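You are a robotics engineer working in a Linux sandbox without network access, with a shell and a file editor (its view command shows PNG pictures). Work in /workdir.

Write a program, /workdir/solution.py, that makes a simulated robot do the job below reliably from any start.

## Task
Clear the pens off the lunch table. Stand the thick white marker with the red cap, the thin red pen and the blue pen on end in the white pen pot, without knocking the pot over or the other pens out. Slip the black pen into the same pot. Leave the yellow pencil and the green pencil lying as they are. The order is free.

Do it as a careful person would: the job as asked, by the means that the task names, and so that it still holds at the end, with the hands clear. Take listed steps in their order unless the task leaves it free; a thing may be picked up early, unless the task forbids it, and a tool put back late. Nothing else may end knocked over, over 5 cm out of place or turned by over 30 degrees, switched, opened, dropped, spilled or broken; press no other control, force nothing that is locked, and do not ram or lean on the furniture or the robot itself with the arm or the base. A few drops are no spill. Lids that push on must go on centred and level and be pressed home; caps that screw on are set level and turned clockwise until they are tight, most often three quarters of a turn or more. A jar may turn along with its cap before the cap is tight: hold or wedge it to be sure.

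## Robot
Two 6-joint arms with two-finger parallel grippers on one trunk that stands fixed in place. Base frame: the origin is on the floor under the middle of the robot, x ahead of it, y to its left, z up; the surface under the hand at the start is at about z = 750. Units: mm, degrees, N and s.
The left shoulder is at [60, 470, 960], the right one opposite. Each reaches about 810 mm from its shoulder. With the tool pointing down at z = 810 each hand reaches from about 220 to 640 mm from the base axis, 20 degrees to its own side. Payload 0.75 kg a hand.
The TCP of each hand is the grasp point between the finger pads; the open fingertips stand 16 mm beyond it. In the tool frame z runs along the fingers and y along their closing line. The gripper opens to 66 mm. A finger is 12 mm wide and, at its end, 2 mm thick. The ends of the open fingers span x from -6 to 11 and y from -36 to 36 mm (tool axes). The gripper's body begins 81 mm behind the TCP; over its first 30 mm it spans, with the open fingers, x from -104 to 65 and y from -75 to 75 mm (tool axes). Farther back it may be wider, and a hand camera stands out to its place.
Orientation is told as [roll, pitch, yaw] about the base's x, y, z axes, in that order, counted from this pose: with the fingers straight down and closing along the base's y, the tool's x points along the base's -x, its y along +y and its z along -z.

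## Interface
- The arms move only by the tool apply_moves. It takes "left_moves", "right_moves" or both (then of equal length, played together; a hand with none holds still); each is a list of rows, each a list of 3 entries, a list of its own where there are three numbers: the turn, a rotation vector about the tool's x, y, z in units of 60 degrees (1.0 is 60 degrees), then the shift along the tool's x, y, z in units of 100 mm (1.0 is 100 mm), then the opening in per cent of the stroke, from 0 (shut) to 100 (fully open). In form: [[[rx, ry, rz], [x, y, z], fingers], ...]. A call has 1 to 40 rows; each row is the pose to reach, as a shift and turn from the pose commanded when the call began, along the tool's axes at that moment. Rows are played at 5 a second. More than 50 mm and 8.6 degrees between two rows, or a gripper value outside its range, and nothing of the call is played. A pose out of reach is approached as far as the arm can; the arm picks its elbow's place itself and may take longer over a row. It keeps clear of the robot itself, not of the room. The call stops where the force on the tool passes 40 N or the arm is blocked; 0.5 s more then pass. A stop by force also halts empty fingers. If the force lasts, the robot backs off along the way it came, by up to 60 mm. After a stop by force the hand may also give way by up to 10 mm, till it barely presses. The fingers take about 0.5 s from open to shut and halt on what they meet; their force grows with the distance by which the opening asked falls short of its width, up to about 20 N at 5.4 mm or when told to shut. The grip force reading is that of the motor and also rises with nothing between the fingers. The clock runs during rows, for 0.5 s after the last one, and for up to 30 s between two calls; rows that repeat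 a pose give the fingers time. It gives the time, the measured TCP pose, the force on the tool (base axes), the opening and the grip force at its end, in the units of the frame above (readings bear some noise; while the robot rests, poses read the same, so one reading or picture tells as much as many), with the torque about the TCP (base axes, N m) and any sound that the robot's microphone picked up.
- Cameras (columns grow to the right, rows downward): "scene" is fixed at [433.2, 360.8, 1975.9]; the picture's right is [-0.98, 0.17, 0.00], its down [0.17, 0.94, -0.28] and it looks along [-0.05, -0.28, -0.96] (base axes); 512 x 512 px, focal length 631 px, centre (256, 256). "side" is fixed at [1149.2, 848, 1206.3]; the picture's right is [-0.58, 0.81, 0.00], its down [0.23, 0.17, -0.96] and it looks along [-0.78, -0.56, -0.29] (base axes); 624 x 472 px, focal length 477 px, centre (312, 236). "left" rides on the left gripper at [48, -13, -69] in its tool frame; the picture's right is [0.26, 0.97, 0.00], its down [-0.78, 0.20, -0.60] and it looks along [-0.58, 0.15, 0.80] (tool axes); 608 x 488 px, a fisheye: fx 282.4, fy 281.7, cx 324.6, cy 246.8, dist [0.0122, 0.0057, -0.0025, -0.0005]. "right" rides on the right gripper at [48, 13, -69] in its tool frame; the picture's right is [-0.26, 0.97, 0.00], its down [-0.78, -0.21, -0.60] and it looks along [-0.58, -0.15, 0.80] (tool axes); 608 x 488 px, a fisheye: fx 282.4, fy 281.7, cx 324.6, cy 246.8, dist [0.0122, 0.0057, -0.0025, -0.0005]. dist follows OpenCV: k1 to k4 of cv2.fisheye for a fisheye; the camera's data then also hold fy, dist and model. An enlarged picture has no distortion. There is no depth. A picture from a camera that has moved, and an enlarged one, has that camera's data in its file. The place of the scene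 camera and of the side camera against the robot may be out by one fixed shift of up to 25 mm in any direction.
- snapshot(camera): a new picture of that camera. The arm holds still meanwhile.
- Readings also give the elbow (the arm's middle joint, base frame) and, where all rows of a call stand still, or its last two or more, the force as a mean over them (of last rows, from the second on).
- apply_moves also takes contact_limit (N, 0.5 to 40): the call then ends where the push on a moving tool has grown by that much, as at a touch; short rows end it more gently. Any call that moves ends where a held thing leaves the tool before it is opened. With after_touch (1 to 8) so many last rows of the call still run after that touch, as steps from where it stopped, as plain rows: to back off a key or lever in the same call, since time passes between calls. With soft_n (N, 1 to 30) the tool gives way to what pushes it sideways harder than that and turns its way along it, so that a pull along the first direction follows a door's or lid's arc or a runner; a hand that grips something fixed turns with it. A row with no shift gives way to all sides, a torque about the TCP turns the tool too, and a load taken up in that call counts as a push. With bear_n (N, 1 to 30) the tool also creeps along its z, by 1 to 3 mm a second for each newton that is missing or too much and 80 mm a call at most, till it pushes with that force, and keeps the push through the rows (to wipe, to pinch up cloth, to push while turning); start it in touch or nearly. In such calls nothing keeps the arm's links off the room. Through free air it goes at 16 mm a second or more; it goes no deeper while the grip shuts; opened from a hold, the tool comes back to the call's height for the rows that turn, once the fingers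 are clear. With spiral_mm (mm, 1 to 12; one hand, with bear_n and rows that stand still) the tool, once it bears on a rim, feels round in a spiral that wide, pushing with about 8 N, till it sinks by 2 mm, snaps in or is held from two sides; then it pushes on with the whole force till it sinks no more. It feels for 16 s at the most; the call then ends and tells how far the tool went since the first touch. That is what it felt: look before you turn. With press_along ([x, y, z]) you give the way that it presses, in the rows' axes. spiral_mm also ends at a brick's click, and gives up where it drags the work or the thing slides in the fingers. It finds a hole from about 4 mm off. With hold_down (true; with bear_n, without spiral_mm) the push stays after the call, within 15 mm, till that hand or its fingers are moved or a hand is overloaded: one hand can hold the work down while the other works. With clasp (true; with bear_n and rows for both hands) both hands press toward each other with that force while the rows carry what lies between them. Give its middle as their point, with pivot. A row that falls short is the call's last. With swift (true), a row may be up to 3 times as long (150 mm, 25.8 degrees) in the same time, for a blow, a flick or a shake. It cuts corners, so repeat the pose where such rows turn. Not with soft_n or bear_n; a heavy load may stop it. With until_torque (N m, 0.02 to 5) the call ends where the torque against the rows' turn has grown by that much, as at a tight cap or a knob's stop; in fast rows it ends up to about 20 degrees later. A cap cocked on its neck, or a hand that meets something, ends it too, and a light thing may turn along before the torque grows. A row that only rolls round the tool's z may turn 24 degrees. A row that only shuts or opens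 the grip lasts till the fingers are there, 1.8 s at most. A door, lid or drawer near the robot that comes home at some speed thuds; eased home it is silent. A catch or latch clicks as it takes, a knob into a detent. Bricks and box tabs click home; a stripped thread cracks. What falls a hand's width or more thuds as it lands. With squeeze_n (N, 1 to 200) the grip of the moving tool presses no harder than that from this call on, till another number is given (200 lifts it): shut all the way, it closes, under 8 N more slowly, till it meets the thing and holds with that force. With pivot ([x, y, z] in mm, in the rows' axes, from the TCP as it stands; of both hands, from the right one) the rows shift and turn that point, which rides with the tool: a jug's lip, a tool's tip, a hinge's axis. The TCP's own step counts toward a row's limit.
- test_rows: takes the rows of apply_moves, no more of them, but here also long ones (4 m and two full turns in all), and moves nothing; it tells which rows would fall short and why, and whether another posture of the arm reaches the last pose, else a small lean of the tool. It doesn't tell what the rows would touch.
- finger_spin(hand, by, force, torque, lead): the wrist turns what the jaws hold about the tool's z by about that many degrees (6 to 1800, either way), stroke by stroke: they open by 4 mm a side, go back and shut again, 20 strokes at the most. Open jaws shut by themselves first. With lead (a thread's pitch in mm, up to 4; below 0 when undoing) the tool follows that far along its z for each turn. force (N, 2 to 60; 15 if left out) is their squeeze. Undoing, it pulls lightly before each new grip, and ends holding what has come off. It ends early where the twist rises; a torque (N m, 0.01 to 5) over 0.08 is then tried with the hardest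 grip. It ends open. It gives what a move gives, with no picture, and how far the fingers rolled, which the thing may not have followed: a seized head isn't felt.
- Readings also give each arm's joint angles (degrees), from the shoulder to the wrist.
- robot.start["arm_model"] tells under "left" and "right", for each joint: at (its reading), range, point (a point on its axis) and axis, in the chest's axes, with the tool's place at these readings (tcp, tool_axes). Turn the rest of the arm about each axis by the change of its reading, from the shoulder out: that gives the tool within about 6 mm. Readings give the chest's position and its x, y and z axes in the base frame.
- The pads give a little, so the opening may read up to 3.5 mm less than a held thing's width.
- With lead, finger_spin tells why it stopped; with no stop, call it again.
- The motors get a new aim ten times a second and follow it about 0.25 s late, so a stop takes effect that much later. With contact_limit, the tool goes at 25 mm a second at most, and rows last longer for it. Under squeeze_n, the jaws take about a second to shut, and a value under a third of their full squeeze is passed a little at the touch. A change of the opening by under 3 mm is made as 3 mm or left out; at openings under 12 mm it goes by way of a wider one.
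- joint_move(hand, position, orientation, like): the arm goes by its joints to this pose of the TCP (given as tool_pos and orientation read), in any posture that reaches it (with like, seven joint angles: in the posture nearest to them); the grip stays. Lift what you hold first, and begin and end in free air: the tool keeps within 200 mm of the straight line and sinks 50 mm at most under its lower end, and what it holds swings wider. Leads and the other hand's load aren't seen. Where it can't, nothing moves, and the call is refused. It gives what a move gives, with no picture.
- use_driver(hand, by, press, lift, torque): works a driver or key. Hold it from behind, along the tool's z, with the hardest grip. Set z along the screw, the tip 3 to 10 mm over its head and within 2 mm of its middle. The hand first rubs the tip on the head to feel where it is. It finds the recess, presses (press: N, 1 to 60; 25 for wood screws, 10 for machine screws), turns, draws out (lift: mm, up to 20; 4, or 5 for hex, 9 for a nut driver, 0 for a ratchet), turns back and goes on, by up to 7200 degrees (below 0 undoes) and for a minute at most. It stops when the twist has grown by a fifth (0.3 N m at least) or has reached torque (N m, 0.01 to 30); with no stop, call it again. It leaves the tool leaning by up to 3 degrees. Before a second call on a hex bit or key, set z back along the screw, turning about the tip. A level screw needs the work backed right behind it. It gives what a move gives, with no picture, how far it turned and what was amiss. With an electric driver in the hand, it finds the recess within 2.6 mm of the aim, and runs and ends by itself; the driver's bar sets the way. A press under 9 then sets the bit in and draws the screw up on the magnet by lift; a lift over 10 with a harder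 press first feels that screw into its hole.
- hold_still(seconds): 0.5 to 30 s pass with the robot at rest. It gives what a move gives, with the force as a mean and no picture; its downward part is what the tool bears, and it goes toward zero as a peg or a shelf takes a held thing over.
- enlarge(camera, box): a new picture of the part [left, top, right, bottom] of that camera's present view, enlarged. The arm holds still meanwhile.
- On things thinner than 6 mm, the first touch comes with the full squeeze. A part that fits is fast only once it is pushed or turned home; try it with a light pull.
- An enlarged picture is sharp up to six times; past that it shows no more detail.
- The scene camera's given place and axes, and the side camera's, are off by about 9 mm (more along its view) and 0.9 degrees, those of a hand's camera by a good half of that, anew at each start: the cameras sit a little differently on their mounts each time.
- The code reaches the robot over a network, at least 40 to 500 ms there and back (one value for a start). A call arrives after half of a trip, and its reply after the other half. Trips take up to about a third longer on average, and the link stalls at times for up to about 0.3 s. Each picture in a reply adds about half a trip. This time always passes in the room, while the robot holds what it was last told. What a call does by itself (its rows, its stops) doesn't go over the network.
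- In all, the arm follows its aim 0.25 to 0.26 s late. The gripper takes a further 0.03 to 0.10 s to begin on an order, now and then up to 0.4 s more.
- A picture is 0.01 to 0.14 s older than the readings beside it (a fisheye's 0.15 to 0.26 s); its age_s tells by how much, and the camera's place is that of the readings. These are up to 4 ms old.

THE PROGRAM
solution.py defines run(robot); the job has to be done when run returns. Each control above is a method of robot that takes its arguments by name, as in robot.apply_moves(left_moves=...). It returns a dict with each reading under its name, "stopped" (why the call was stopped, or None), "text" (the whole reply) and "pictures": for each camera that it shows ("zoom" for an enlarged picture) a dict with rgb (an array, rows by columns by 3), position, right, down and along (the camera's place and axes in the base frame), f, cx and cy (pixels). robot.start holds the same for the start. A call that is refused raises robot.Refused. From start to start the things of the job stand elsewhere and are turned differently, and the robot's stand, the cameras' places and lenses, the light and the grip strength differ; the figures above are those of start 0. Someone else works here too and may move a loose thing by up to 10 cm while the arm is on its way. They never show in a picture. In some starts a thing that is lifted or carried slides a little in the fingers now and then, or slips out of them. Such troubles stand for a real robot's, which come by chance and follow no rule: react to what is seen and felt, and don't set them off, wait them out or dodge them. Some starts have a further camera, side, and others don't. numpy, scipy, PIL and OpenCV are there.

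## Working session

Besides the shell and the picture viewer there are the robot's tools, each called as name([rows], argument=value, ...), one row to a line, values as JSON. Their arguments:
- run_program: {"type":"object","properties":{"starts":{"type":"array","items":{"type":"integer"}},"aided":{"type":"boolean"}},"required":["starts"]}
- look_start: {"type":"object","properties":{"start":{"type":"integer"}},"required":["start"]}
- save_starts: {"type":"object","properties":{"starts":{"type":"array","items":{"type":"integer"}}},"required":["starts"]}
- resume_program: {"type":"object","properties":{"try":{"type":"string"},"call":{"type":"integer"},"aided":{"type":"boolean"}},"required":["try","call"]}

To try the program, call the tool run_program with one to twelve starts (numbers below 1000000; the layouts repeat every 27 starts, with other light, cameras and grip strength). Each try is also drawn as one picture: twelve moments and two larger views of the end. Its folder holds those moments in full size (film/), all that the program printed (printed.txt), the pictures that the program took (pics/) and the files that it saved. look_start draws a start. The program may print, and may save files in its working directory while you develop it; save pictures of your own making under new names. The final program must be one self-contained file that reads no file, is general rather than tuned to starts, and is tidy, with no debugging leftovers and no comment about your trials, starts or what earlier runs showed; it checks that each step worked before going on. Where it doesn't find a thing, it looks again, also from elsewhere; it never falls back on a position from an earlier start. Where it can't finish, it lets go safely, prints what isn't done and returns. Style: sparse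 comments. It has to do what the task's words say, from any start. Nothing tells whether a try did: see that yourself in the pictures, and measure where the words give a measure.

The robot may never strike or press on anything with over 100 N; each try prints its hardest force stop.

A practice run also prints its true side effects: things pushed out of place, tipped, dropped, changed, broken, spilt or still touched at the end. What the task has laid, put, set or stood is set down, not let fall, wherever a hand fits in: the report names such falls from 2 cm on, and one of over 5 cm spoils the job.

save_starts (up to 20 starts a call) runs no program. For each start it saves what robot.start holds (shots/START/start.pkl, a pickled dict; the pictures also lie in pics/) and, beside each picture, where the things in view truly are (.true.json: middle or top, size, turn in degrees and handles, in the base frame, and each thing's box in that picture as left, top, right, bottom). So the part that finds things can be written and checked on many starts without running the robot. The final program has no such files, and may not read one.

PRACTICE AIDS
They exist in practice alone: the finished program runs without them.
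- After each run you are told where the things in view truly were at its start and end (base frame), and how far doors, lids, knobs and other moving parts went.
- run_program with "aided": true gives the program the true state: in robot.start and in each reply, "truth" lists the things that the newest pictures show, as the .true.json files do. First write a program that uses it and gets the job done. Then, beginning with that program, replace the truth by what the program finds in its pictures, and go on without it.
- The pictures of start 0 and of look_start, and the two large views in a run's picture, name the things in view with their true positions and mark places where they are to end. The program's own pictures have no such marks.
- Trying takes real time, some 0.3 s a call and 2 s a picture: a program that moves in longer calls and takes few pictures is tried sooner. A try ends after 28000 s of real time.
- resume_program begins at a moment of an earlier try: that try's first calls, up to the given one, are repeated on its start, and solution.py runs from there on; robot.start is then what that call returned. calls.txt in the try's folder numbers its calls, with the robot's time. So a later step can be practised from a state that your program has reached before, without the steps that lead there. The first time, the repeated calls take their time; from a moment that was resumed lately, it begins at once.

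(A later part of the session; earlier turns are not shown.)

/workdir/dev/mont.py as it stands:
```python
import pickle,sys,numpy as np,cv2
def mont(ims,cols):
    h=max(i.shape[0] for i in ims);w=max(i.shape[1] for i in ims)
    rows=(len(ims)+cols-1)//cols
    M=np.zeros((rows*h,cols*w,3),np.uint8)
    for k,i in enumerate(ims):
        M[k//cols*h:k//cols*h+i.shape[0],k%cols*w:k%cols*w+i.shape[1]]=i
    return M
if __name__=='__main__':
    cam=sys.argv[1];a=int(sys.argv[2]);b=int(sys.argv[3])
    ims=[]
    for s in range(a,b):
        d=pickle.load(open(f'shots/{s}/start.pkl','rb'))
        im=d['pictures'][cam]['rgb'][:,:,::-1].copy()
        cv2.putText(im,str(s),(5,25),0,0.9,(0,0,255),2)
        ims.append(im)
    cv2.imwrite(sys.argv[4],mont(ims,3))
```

View /workdir/dev/m0.png

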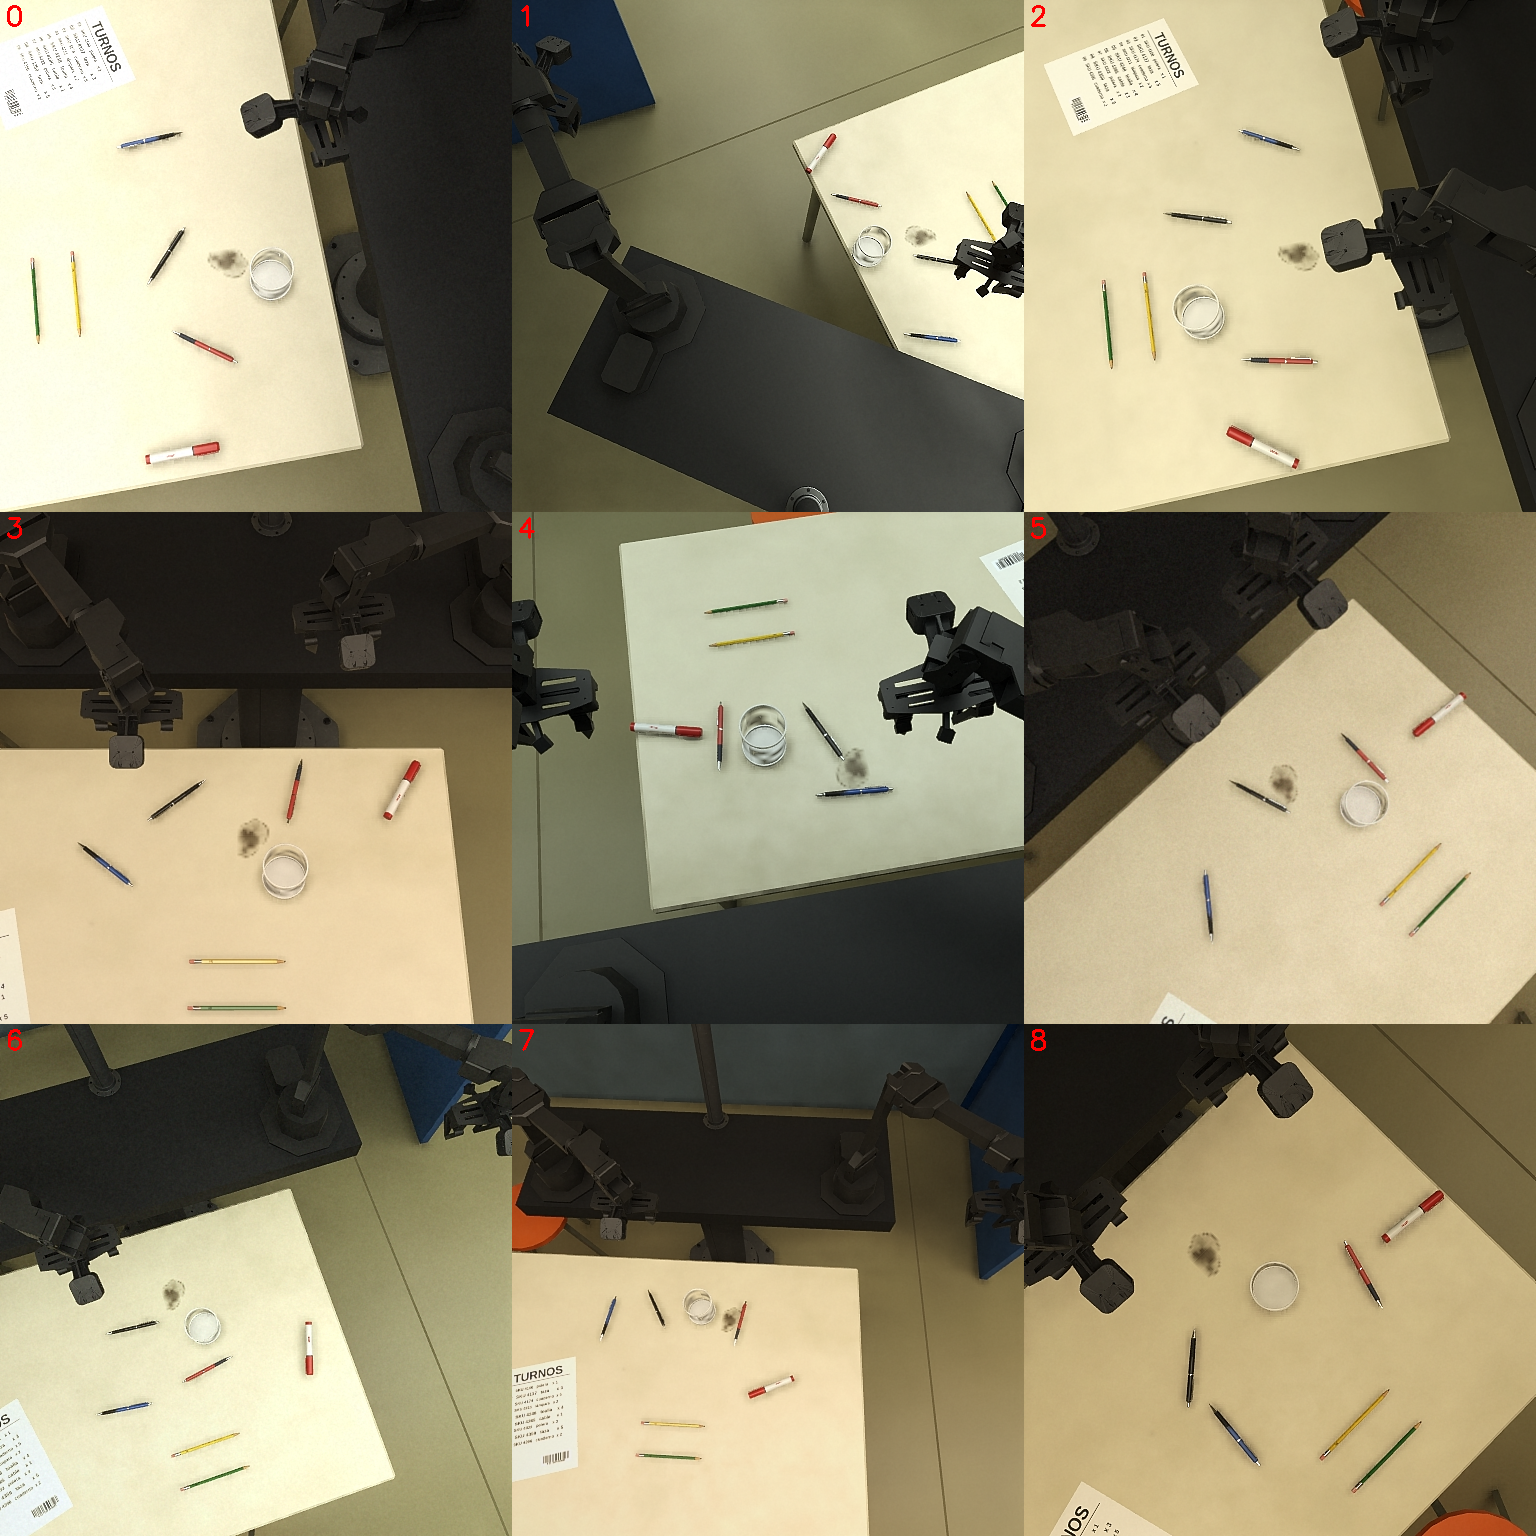

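View /workdir/dev/m1.png

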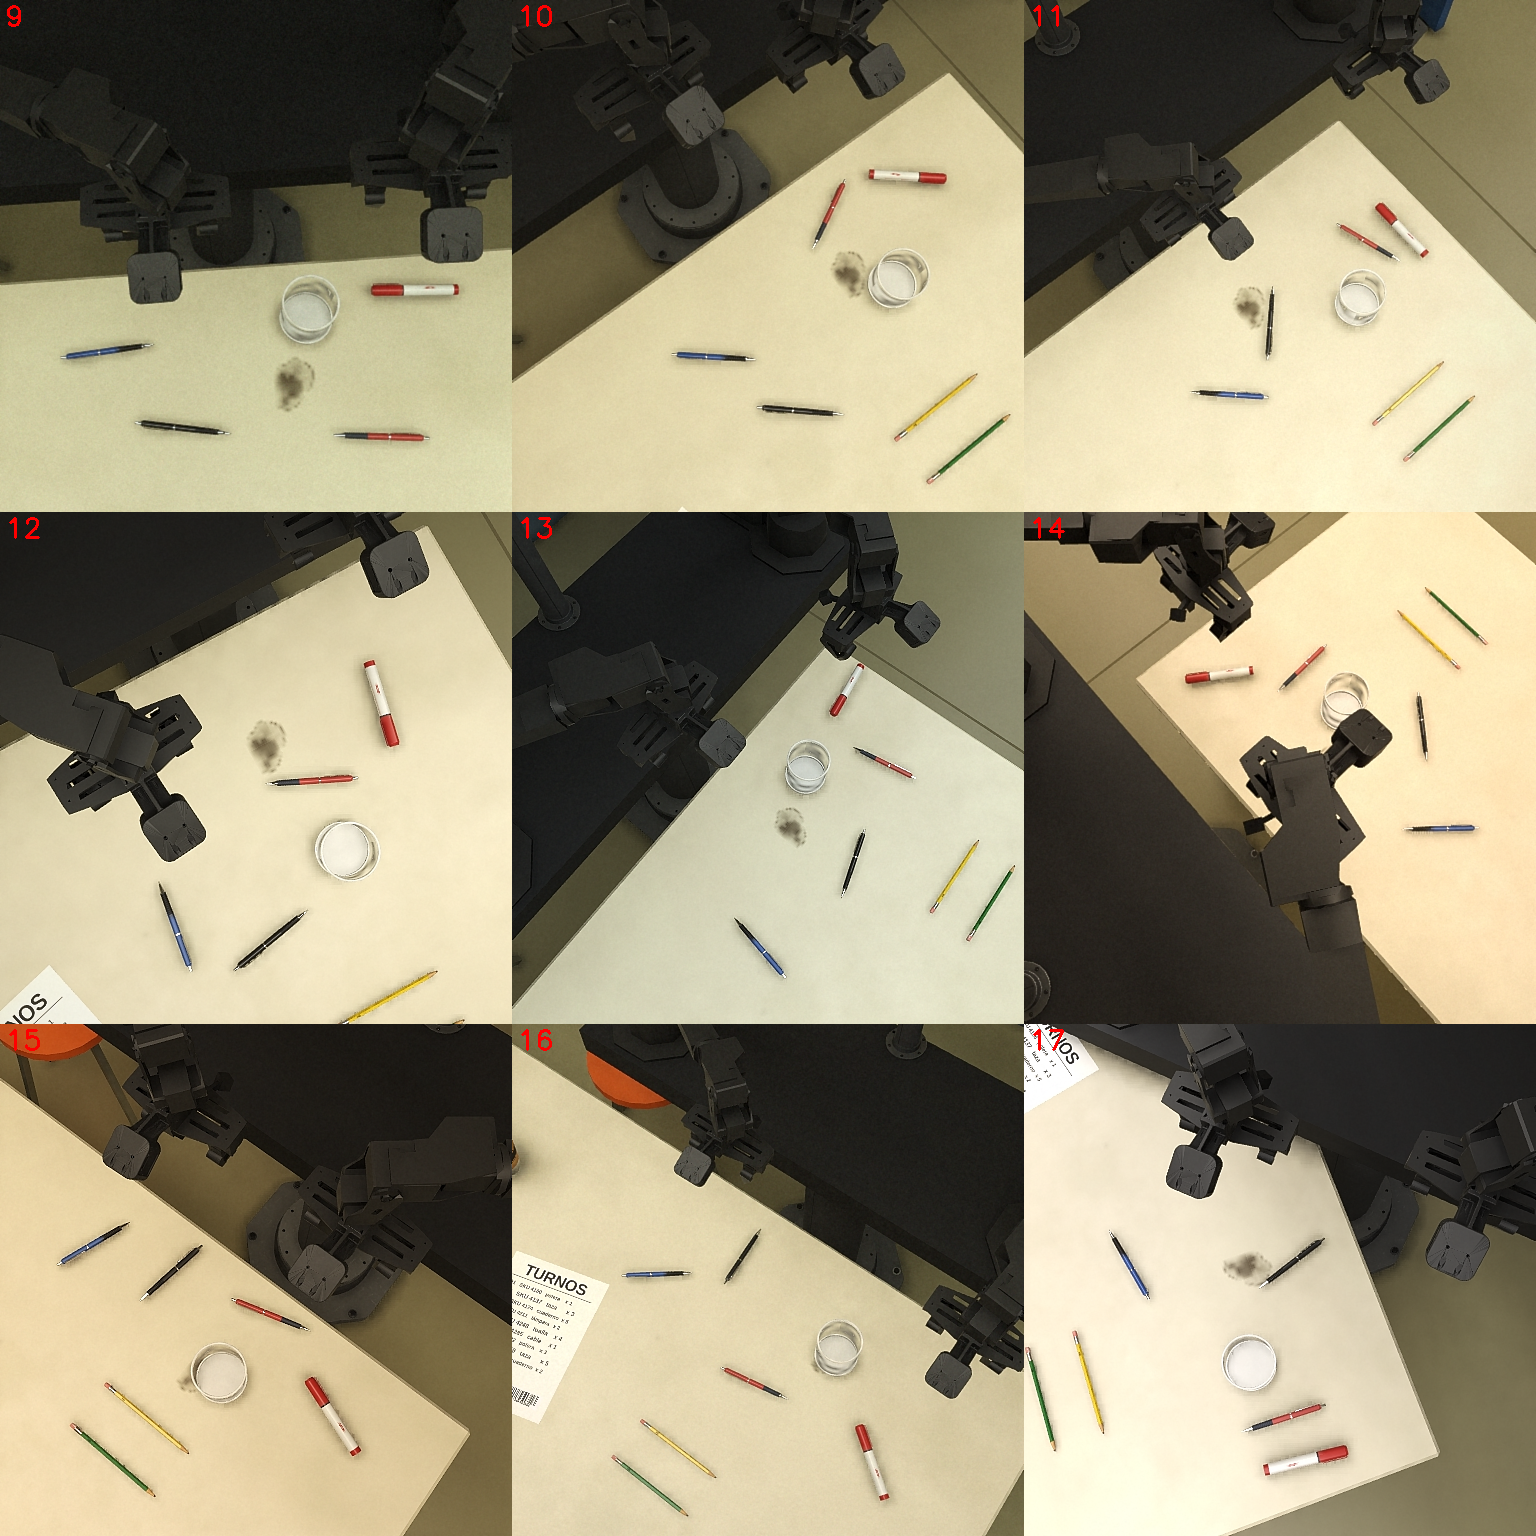

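View /workdir/dev/m2.png

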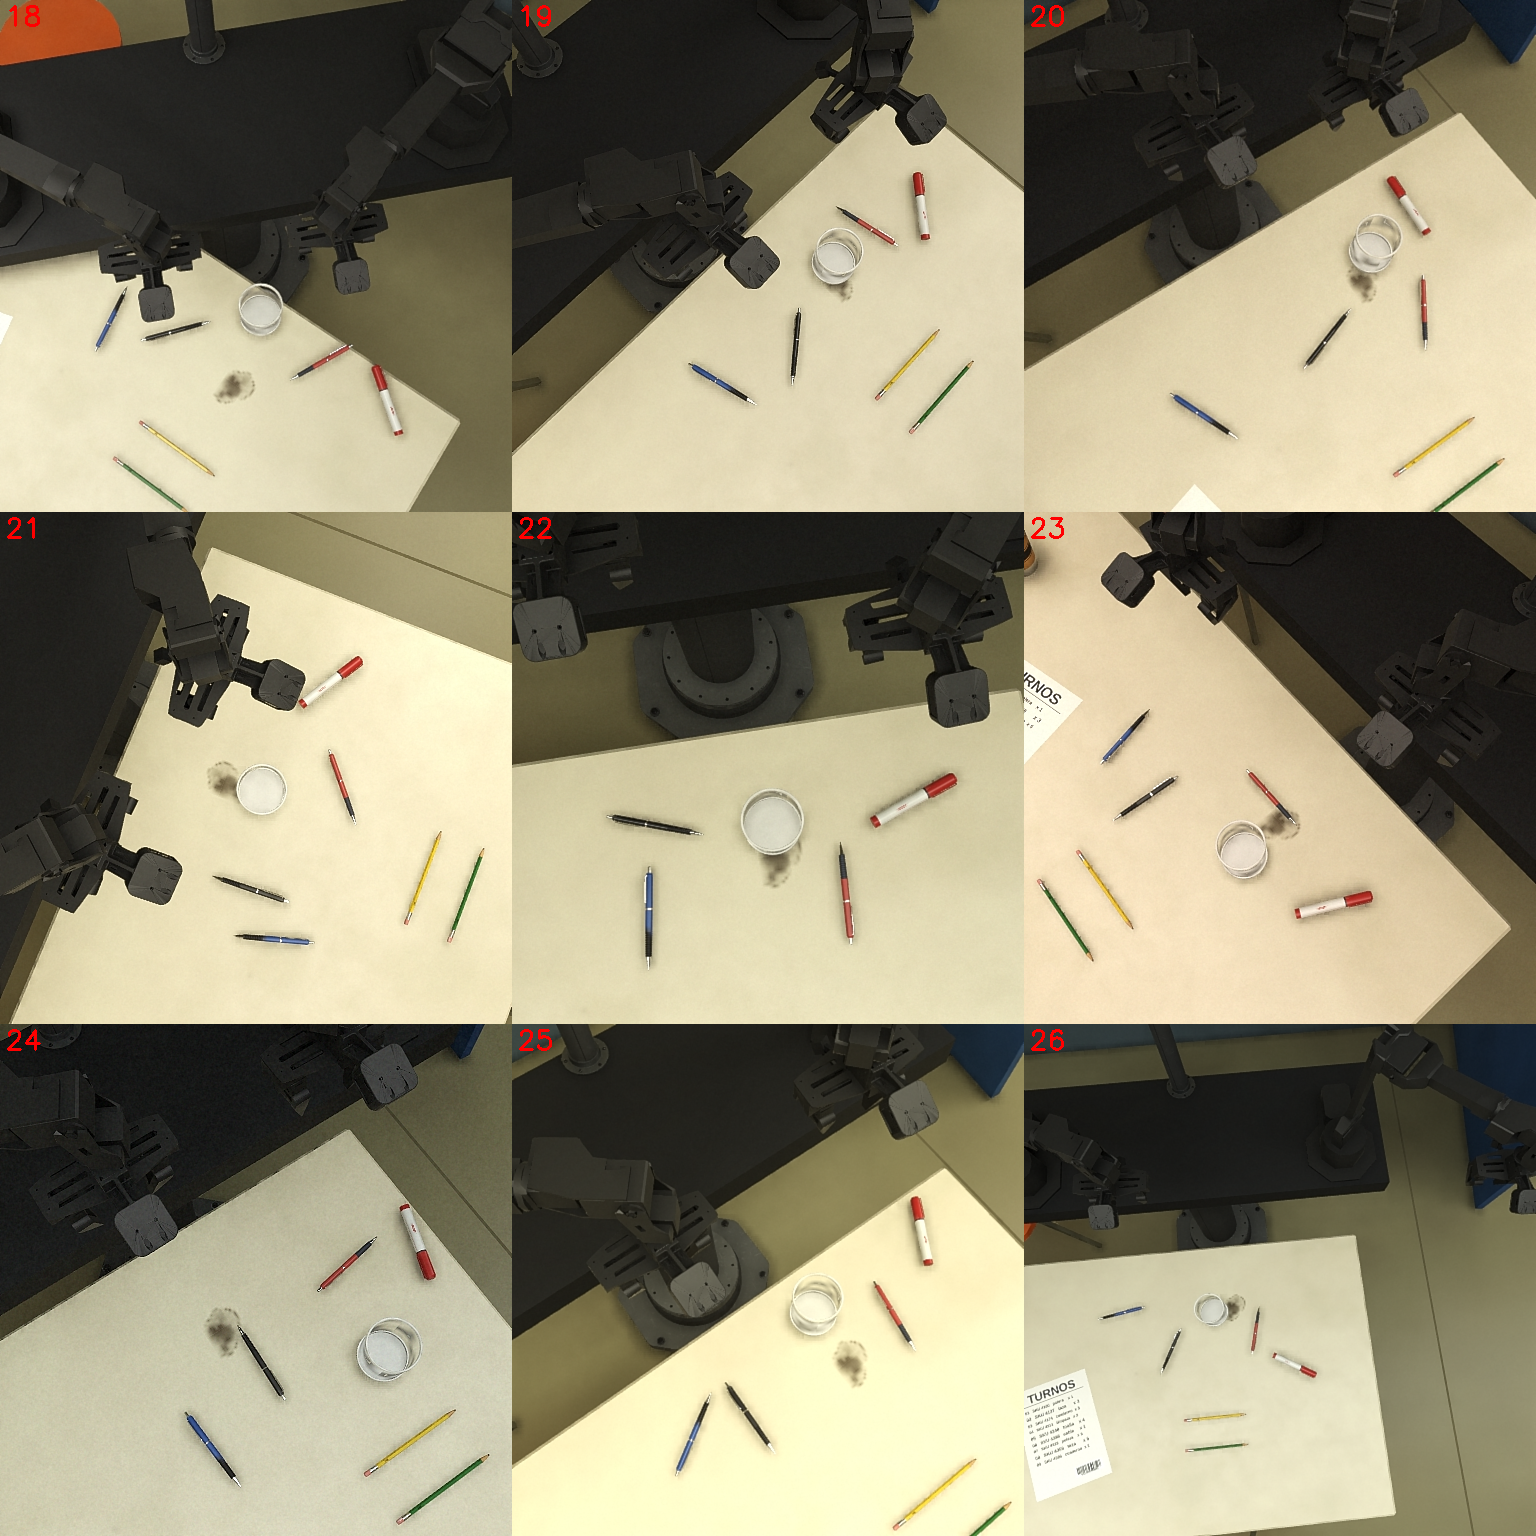

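```bash
cd /workdir; cat > dev/tab.py <<'E'
import pickle,json,glob,numpy as np
for s in range(40):
    d=pickle.load(open(f'shots/{s}/start.pkl','rb'))
    T={}
    for f in glob.glob(f'shots/{s}/pics/*.true.json'):
        for t in json.load(open(f))['things']:
            T[(t['name'],tuple(t.get('centre',t.get('top'))))]=t
    o=[]
    for k,t in sorted(T.items()):
        if k[0]=='pot of pens':continue
        o.append(f"{k[0][:7]}{[int(x) for x in k[1]]}/{int(t['yaw'])}")
    print(s,' '.join(o))
    sc=d['pictures']['scene']
    print('    L',d['left_tool_pos'],'R',d['right_tool_pos'],'chest',d['chest position'],'sh',d['arm_model']['left']['point'][1],'cam',sc['position'],sc['f'],list(d['pictures']), set(tuple(t['size']) for t in T.values()) if s<3 else '')
E
python3 dev/tab.py
```

```text
0 marker [582, 354, 759]/-179 pen[515, 165, 755]/-35 pen[566, -284, 755]/-175 pen[566, -26, 755]/50 pen pot[367, 58, 799]/0
    L [299.1, 745.9, 1076.8] R [282.0, -68.6, 1081.5] chest [0.3, 0.1, 959.9] sh [60.0, 470.0, 0.0] cam [ 433.2  360.8 1975.9] 630.6 ['scene', 'right', 'left', 'side'] {(80.0, 80.0, 98.0), (135.0, 20.0, 18.0), (142.0, 12.0, 10.0), (55.0, 55.0)}
1 marker [624, 262, 759]/-12 pen[252, -163, 755]/104 pen[449, -129, 755]/-79 pen[530, 129, 755]/97 pen pot[402, 53, 799]/161 pencil[600, -204, 754]/45 pencil[656, -260, 754]/45
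    L [308.1, 736.9, 1095.0] R [327.5, -134.1, 1033.8] chest [0.0, -0.1, 960.2] sh [60.0, 470.0, 0.0] cam [ -22.2  159.3 1934.1] 461.6 ['scene', 'right', 'left', 'side'] {(80.0, 80.0, 98.0), (135.0, 20.0, 18.0), (142.0, 12.0, 10.0), (55.0, 55.0), (172.0, 8.0, 8.0)}
2 marker [581, 393, 759]/-36 pen[453, -210, 755]/149 pen[523, 251, 755]/-13 pen[630, -64, 755]/-20 pen pot[649, 145, 799]/-177
    L [352.8, 225.0, 1076.9] R [281.5, -71.1, 1081.2] chest [0.0, 0.2, 960.0] sh [60.0, 470.0, 0.0] cam [ 537.6  398.5 1744.8] 528.0 ['scene', 'right', 'left', 'side'] {(80.0, 80.0, 98.0), (135.0, 20.0, 18.0), (142.0, 12.0, 10.0), (55.0, 55.0)}
3 marker [398, 256, 759]/150 pen[397, 44, 755]/167 pen[418, -190, 755]/128 pen[546, -323, 755]/-127 pen pot[574, 18, 799]/-148
    L [271.8, 102.2, 1085.3] R [393.2, -219.9, 1033.8] chest [-0.1, 0.0, 959.9] sh [60.0, 470.0, 0.0] cam [ 875.3  -39.3 2075.1] 703.4 ['scene', 'right', 'left', 'side'] 
4 marker [528, 338, 759]/-105 pen[351, 16, 755]/85 pen[479, 47, 755]/22 pen[501, 241, 755]/171 pen pot[466, 161, 799]/-93
    L [408.8, 429.5, 1055.3] R [350.5, -48.3, 1032.1] chest [0.1, 0.0, 960.0] sh [60.0, 470.0, 0.0] cam [ 105.5  200.7 1681.6] 531.9 ['scene', 'right', 'left', 'side'] 
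5 marker [564, 287, 759]/-95 pen[428, -98, 755]/-162 pen[515, -322, 755]/-37 pen[520, 113, 755]/178 pen pot[585, 33, 799]/152
    L [272.2, 99.9, 1102.6] R [268.7, -109.7, 1075.4] chest [0.1, -0.1, 959.9] sh [60.0, 470.0, 0.0] cam [ 534.9 -135.5 1800.2] 514.6 ['scene', 'right', 'left', 'side'] 
6 marker [638, 299, 759]/-18 pen[447, -117, 755]/-95 pen[609, 39, 755]/100 pen[636, -188, 755]/-97 pen pot[507, 61, 799]/28
    L [314.7, 730.5, 1051.5] R [341.2, -93.1, 1032.9] chest [-0.0, -0.0, 960.1] sh [60.0, 470.0, 0.0] cam [ 673.5  134.7 1915.4] 452.2 ['scene', 'right', 'left', 'side'] 
7 marker [686, 238, 759]/-66 pen[471, -123, 755]/-149 pen[504, 135, 755]/-10 pen[510, -265, 755]/-7 pen pot[476, 18, 799]/137
    L [325.9, 720.5, 1085.9] R [333.4, -119.9, 1033.1] chest [0.1, 0.0, 960.1] sh [60.0, 470.0, 0.0] cam [ 824.   238.2 1864.1] 382.8 ['scene', 'right', 'left', 'side'] 
8 marker [615, 272, 759]/84 pen[525, -205, 755]/131 pen[625, 132, 755]/-16 pen[664, -233, 755]/175 pen pot[530, 2, 799]/4
    L [316.0, 161.2, 1059.7] R [328.3, -133.0, 1033.7] chest [-0.2, -0.0, 959.8] sh [60.0, 470.0, 0.0] cam [ 566.3  -20.7 1793. ] 569.6 ['scene', 'right', 'left', 'side'] 
9 marker [363, 311, 759]/-93 pen[426, -170, 755]/94 pen[548, -60, 755]/79 pen[579, 227, 755]/-96 pen pot[396, 136, 799]/-116
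    L [351.5, 227.3, 1084.9] R [352.0, -41.1, 1032.4] chest [0.1, 0.1, 960.1] sh [60.0, 470.0, 0.0] cam [ 621.9   44.8 1713.7] 626.3 ['scene', 'right', 'left', 'side'] 
10 marker [470, 246, 759]/49 pen[439, 93, 755]/-62 pen[522, -213, 755]/50 pen[676, -151, 755]/49 pen pot[603, 101, 799]/-156
    L [331.1, 125.4, 1034.0] R [277.8, -83.7, 1092.0] chest [0.2, -0.1, 960.1] sh [60.0, 470.0, 0.0] cam [ 628.4 -172.9 1745.5] 581.1 ['scene', 'right', 'left', 'side'] 
11 marker [514, 278, 759]/-179 pen[492, -33, 755]/136 pen[492, 210, 755]/18 pen[545, -174, 755]/-134 pen pot[569, 111, 799]/78
    L [357.3, 262.5, 1092.7] R [348.7, -61.4, 1033.2] chest [-0.1, -0.1, 960.0] sh [60.0, 470.0, 0.0] cam [ 727.2 -234.8 2028.9] 703.4 ['scene', 'right', 'left', 'side'] 
12 marker [421, 140, 759]/-12 pen[473, -9, 755]/-114 pen[568, -293, 755]/173 pen[655, -177, 755]/100 pen pot[586, -19, 799]/34
    L [269.3, 108.4, 1065.1] R [369.8, -195.2, 1034.5] chest [0.2, -0.1, 959.8] sh [60.0, 470.0, 0.0] cam [ 493.8 -128.  1755.4] 648.5 ['scene', 'right', 'left', 'side'] 
13 marker [356, 268, 759]/-81 pen[513, 182, 755]/-170 pen[536, -258, 755]/171 pen[581, -27, 755]/-73 pen pot[402, 59, 799]/-3
    L [363.9, 206.7, 1034.7] R [270.6, -104.5, 1069.9] chest [-0.0, 0.2, 960.1] sh [60.0, 470.0, 0.0] cam [ 548.5 -248.5 1752.8] 516.1 ['scene', 'right', 'left', 'side'] 
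14 marker [384, 239, 759]/147 pen[492, -265, 755]/139 pen[517, 142, 755]/-176 pen[607, -104, 755]/-129 pen pot[513, 23, 799]/-104
    L [371.2, 193.3, 1034.8] R [270.5, -105.2, 1082.8] chest [0.2, -0.1, 960.0] sh [60.0, 470.0, 0.0] cam [ 193.1 -172.  1734. ] 514.7 ['scene', 'right', 'left', 'side'] 
15 marker [468, 260, 759]/-109 pen[401, 84, 755]/106 pen[446, -94, 755]/-8 pen[488, -230, 755]/162 pen pot[530, 85, 799]/-125 pencil[653, 30, 754]/90
    L [324.6, 141.8, 1033.3] R [342.2, -92.1, 1032.3] chest [0.1, -0.0, 960.0] sh [60.0, 470.0, 0.0] cam [ 598.   192.3 1734.7] 597.0 ['scene', 'right', 'left', 'side'] 
16 marker [563, 423, 759]/-127 pen[374, -7, 755]/-175 pen[508, -122, 755]/128 pen[573, 167, 755]/100 pen pot[437, 260, 799]/75
    L [403.5, 431.4, 1057.7] R [351.4, -43.8, 1031.3] chest [-0.2, 0.0, 960.1] sh [60.0, 470.0, 0.0] cam [ 805.6  382.7 2043.5] 703.4 ['scene', 'right', 'left', 'side'] 
17 marker [667, 159, 759]/129 pen[384, 1, 755]/-26 pen[505, -246, 755]/-123 pen[622, 98, 755]/-47 pen pot[569, 15, 799]/130
    L [313.4, 165.5, 1078.9] R [338.3, -103.9, 1032.8] chest [0.1, -0.1, 960.1] sh [60.0, 470.0, 0.0] cam [ 601.3   60.2 1720.3] 585.2 ['scene', 'right', 'left', 'side'] 
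18 marker [573, 221, 759]/-174 pen[318, -277, 755]/147 pen[367, -156, 755]/95 pen[478, 112, 755]/-71 pen pot[366, 13, 799]/-162 pencil[586, -190, 754]/45 pencil[643, -247, 754]/45
    L [327.2, 135.2, 1033.8] R [318.9, -153.0, 1034.2] chest [-0.1, 0.1, 960.0] sh [60.0, 470.0, 0.0] cam [ 663.3  -60.2 2128.1] 703.4 ['scene', 'right', 'left', 'side'] 
19 marker [510, 328, 759]/138 pen[461, 224, 755]/-170 pen[477, -181, 755]/15 pen[523, -40, 755]/-51 pen pot[466, 123, 799]/136
    L [358.6, 214.9, 1034.4] R [348.4, -60.6, 1032.6] chest [0.0, -0.0, 960.1] sh [60.0, 470.0, 0.0] cam [ 544.7 -133.1 1715.6] 519.7 ['scene', 'right', 'left', 'side'] 
20 marker [418, 270, 759]/176 pen[544, -270, 755]/25 pen[549, -11, 755]/108 pen[604, 164, 755]/-35 pen pot[457, 149, 799]/-70
    L [316.0, 160.6, 1034.1] R [278.9, -78.3, 1062.5] chest [-0.0, 0.1, 960.0] sh [60.0, 470.0, 0.0] cam [ 635.8 -179.5 1739.3] 541.3 ['scene', 'right', 'left', 'side'] 
21 marker [501, 192, 759]/60 pen[504, -199, 755]/-176 pen[573, -264, 755]/-163 pen[587, 25, 755]/-49 pen pot[458, -34, 799]/69
    L [346.4, 73.3, 1032.3] R [309.6, -171.7, 1059.0] chest [-0.1, 0.1, 960.0] sh [60.0, 470.0, 0.0] cam [ 459.6  -68.4 1781.8] 573.8 ['scene', 'right', 'left', 'side'] 
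22 marker [494, 260, 759]/110 pen[473, -111, 755]/71 pen[598, -136, 755]/-7 pen[606, 143, 755]/176 pen pot[498, 55, 799]/-83
    L [355.3, 221.4, 1034.4] R [271.6, -102.2, 1096.6] chest [-0.0, -0.1, 959.9] sh [60.0, 470.0, 0.0] cam [ 572.4   42.  1740. ] 681.8 ['scene', 'right', 'left', 'side'] 
23 marker [463, 177, 759]/154 pen[423, -42, 755]/91 pen[558, -315, 755]/-166 pen[600, -190, 755]/-3 pen pot[527, 11, 799]/-31
    L [275.8, 90.2, 1068.0] R [373.5, -255.7, 1065.2] chest [-0.0, -0.0, 960.0] sh [60.0, 470.0, 0.0] cam [ 593.8  196.7 1720.1] 536.1 ['scene', 'right', 'left', 'side'] 
24 marker [448, 309, 759]/-18 pen[415, 192, 755]/99 pen[471, -20, 755]/179 pen[541, -158, 755]/5 pen pot[570, 145, 799]/78
    L [296.4, 195.0, 1095.0] R [279.5, -77.6, 1075.9] chest [0.1, -0.0, 959.9] sh [60.0, 470.0, 0.0] cam [ 608.8 -107.3 1711.9] 596.2 ['scene', 'right', 'left', 'side'] 
25 marker [431, 316, 759]/150 pen[484, -224, 755]/122 pen[516, -138, 755]/0 pen[524, 168, 755]/-10 pen pot[437, 57, 799]/-170
    L [315.6, 162.2, 1098.9] R [329.8, -128.9, 1033.9] chest [0.0, -0.2, 959.9] sh [60.0, 470.0, 0.0] cam [ 615.2 -190.6 1721.6] 564.4 ['scene', 'right', 'left', 'side'] 
26 marker [680, 267, 759]/60 pen[478, -228, 755]/-81 pen[567, 166, 755]/167 pen[604, -87, 755]/-27 pen pot[504, 47, 799]/-132
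    L [311.3, 736.0, 1085.6] R [275.5, -90.3, 1072.2] chest [0.0, -0.1, 960.1] sh [60.0, 470.0, 0.0] cam [ 657.4  235.1 1915.1] 390.7 ['scene', 'right', 'left', 'side'] 
27 marker [582, 354, 759]/-179 pen[515, 165, 755]/-35 pen[566, -284, 755]/-175 pen[566, -26, 755]/50 pen pot[367, 58, 799]/0
    L [298.5, 745.0, 1045.5] R [332.3, -122.9, 1034.1] chest [-0.3, -0.1, 959.9] sh [60.0, 470.0, 0.0] cam [ 752.1   94.5 1910.2] 391.0 ['scene', 'right', 'left', 'side'] 
28 marker [624, 262, 759]/-12 pen[252, -163, 755]/104 pen[449, -129, 755]/-80 pen[530, 129, 755]/97 pen pot[402, 53, 799]/161 pencil[600, -204, 754]/45 pencil[656, -260, 754]/45
    L [316.6, 160.4, 1057.9] R [340.3, -98.1, 1032.8] chest [0.1, -0.0, 959.9] sh [60.0, 470.0, 0.0] cam [ 308.2   75.3 1826.3] 443.9 ['scene', 'right', 'left', 'side'] 
29 marker [581, 393, 759]/-36 pen[453, -210, 755]/149 pen[523, 251, 755]/-13 pen[630, -64, 755]/-20 pen pot[649, 145, 799]/-177
    L [311.9, 168.8, 1072.2] R [350.8, -48.7, 1031.8] chest [-0.1, 0.1, 960.1] sh [60.0, 470.0, 0.0] cam [ 527.2   26.8 1802. ] 544.1 ['scene', 'right', 'left', 'side'] 
30 marker [398, 256, 759]/150 pen[397, 44, 755]/167 pen[418, -190, 755]/128 pen[546, -323, 755]/-127 pen pot[574, 18, 799]/-148
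    L [269.4, 108.8, 1075.7] R [327.0, -135.2, 1034.0] chest [0.2, -0.0, 959.9] sh [60.0, 470.0, 0.0] cam [ 522.2  -76.2 2169.6] 703.4 ['scene', 'right', 'left', 'side'] 
31 marker [528, 338, 759]/-105 pen[351, 16, 755]/85 pen[479, 47, 755]/22 pen[501, 241, 755]/171 pen pot[466, 161, 799]/-93
    L [392.3, 351.0, 1111.8] R [352.8, -31.3, 1031.8] chest [-0.0, -0.1, 959.9] sh [60.0, 470.0, 0.0] cam [ 150.   172.6 1701.9] 595.5 ['scene', 'right', 'left', 'side'] 
32 marker [564, 287, 759]/-95 pen[428, -98, 755]/-162 pen[515, -322, 755]/-37 pen[520, 113, 755]/178 pen pot[585, 33, 799]/152
    L [334.6, 115.2, 1033.5] R [276.2, -88.1, 1089.0] chest [0.1, 0.1, 960.0] sh [60.0, 470.0, 0.0] cam [ 497.4 -261.2 1773.9] 523.6 ['scene', 'right', 'left', 'side'] 
33 marker [638, 299, 759]/-18 pen[447, -117, 755]/-95 pen[609, 39, 755]/100 pen[636, -188, 755]/-97 pen pot[507, 61, 799]/28
    L [313.7, 729.9, 1021.1] R [275.3, -90.4, 1064.9] chest [-0.1, -0.0, 959.9] sh [60.0, 470.0, 0.0] cam [ 369.7  -67.6 1885.5] 703.4 ['scene', 'right', 'left', 'side'] 
34 marker [686, 238, 759]/-66 pen[471, -123, 755]/-149 pen[504, 135, 755]/-10 pen[510, -265, 755]/-7 pen pot[476, 18, 799]/137
    L [324.1, 719.3, 1023.5] R [268.1, -110.5, 1086.5] chest [-0.1, -0.0, 960.0] sh [60.0, 470.0, 0.0] cam [ 412.5   37.1 1910.7] 565.2 ['scene', 'right', 'left', 'side'] 
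35 marker [615, 272, 759]/84 pen[525, -205, 755]/131 pen[625, 132, 755]/-16 pen[664, -233, 755]/175 pen pot[530, 2, 799]/4
    L [323.4, 145.4, 1034.0] R [271.6, -101.9, 1068.3] chest [0.2, -0.1, 959.9] sh [60.0, 470.0, 0.0] cam [ 632.7  -24.1 1788.5] 606.0 ['scene', 'right', 'left', 'side'] 
36 marker [363, 311, 759]/-93 pen[426, -170, 755]/94 pen[548, -60, 755]/79 pen[579, 227, 755]/-96 pen pot[396, 136, 799]/-116
    L [329.9, 257.9, 1092.7] R [278.6, -81.5, 1064.2] chest [-0.1, 0.1, 959.9] sh [60.0, 470.0, 0.0] cam [ 395.8   28.1 1758. ] 545.3 ['scene', 'right', 'left', 'side'] 
37 marker [470, 246, 759]/49 pen[439, 93, 755]/-62 pen[522, -213, 755]/50 pen[676, -151, 755]/49 pen pot[603, 101, 799]/-156
    L [367.3, 200.4, 1033.8] R [334.4, -115.5, 1033.2] chest [-0.0, -0.2, 960.0] sh [60.0, 470.0, 0.0] cam [ 528.9 -156.1 1764.6] 551.2 ['scene', 'right', 'left', 'side'] 
38 marker [514, 278, 759]/-179 pen[492, -33, 755]/136 pen[492, 210, 755]/18 pen[545, -174, 755]/-134 pen pot[569, 111, 799]/78
    L [347.4, 232.8, 1067.4] R [286.0, -48.6, 1061.1] chest [-0.1, 0.2, 960.0] sh [60.0, 470.0, 0.0] cam [ 449.9  -76.7 1743.8] 646.4 ['scene', 'right', 'left', 'side'] 
39 marker [421, 140, 759]/-12 pen[473, -9, 755]/-114 pen[568, -293, 755]/173 pen[655, -177, 755]/100 pen pot[586, -19, 799]/34
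    L [330.4, 128.3, 1033.4] R [322.8, -144.8, 1034.2] chest [0.1, 0.0, 959.9] sh [60.0, 470.0, 0.0] cam [ 531.4 -139.9 1750.2] 555.0 ['scene', 'right', 'left', 'side'] 
```

```bash
cd /workdir; python3 dev/mont.py right 1 10 dev/m0.png; python3 dev/mont.py side 1 7 dev/m1.png
```

```text
(no output)
```

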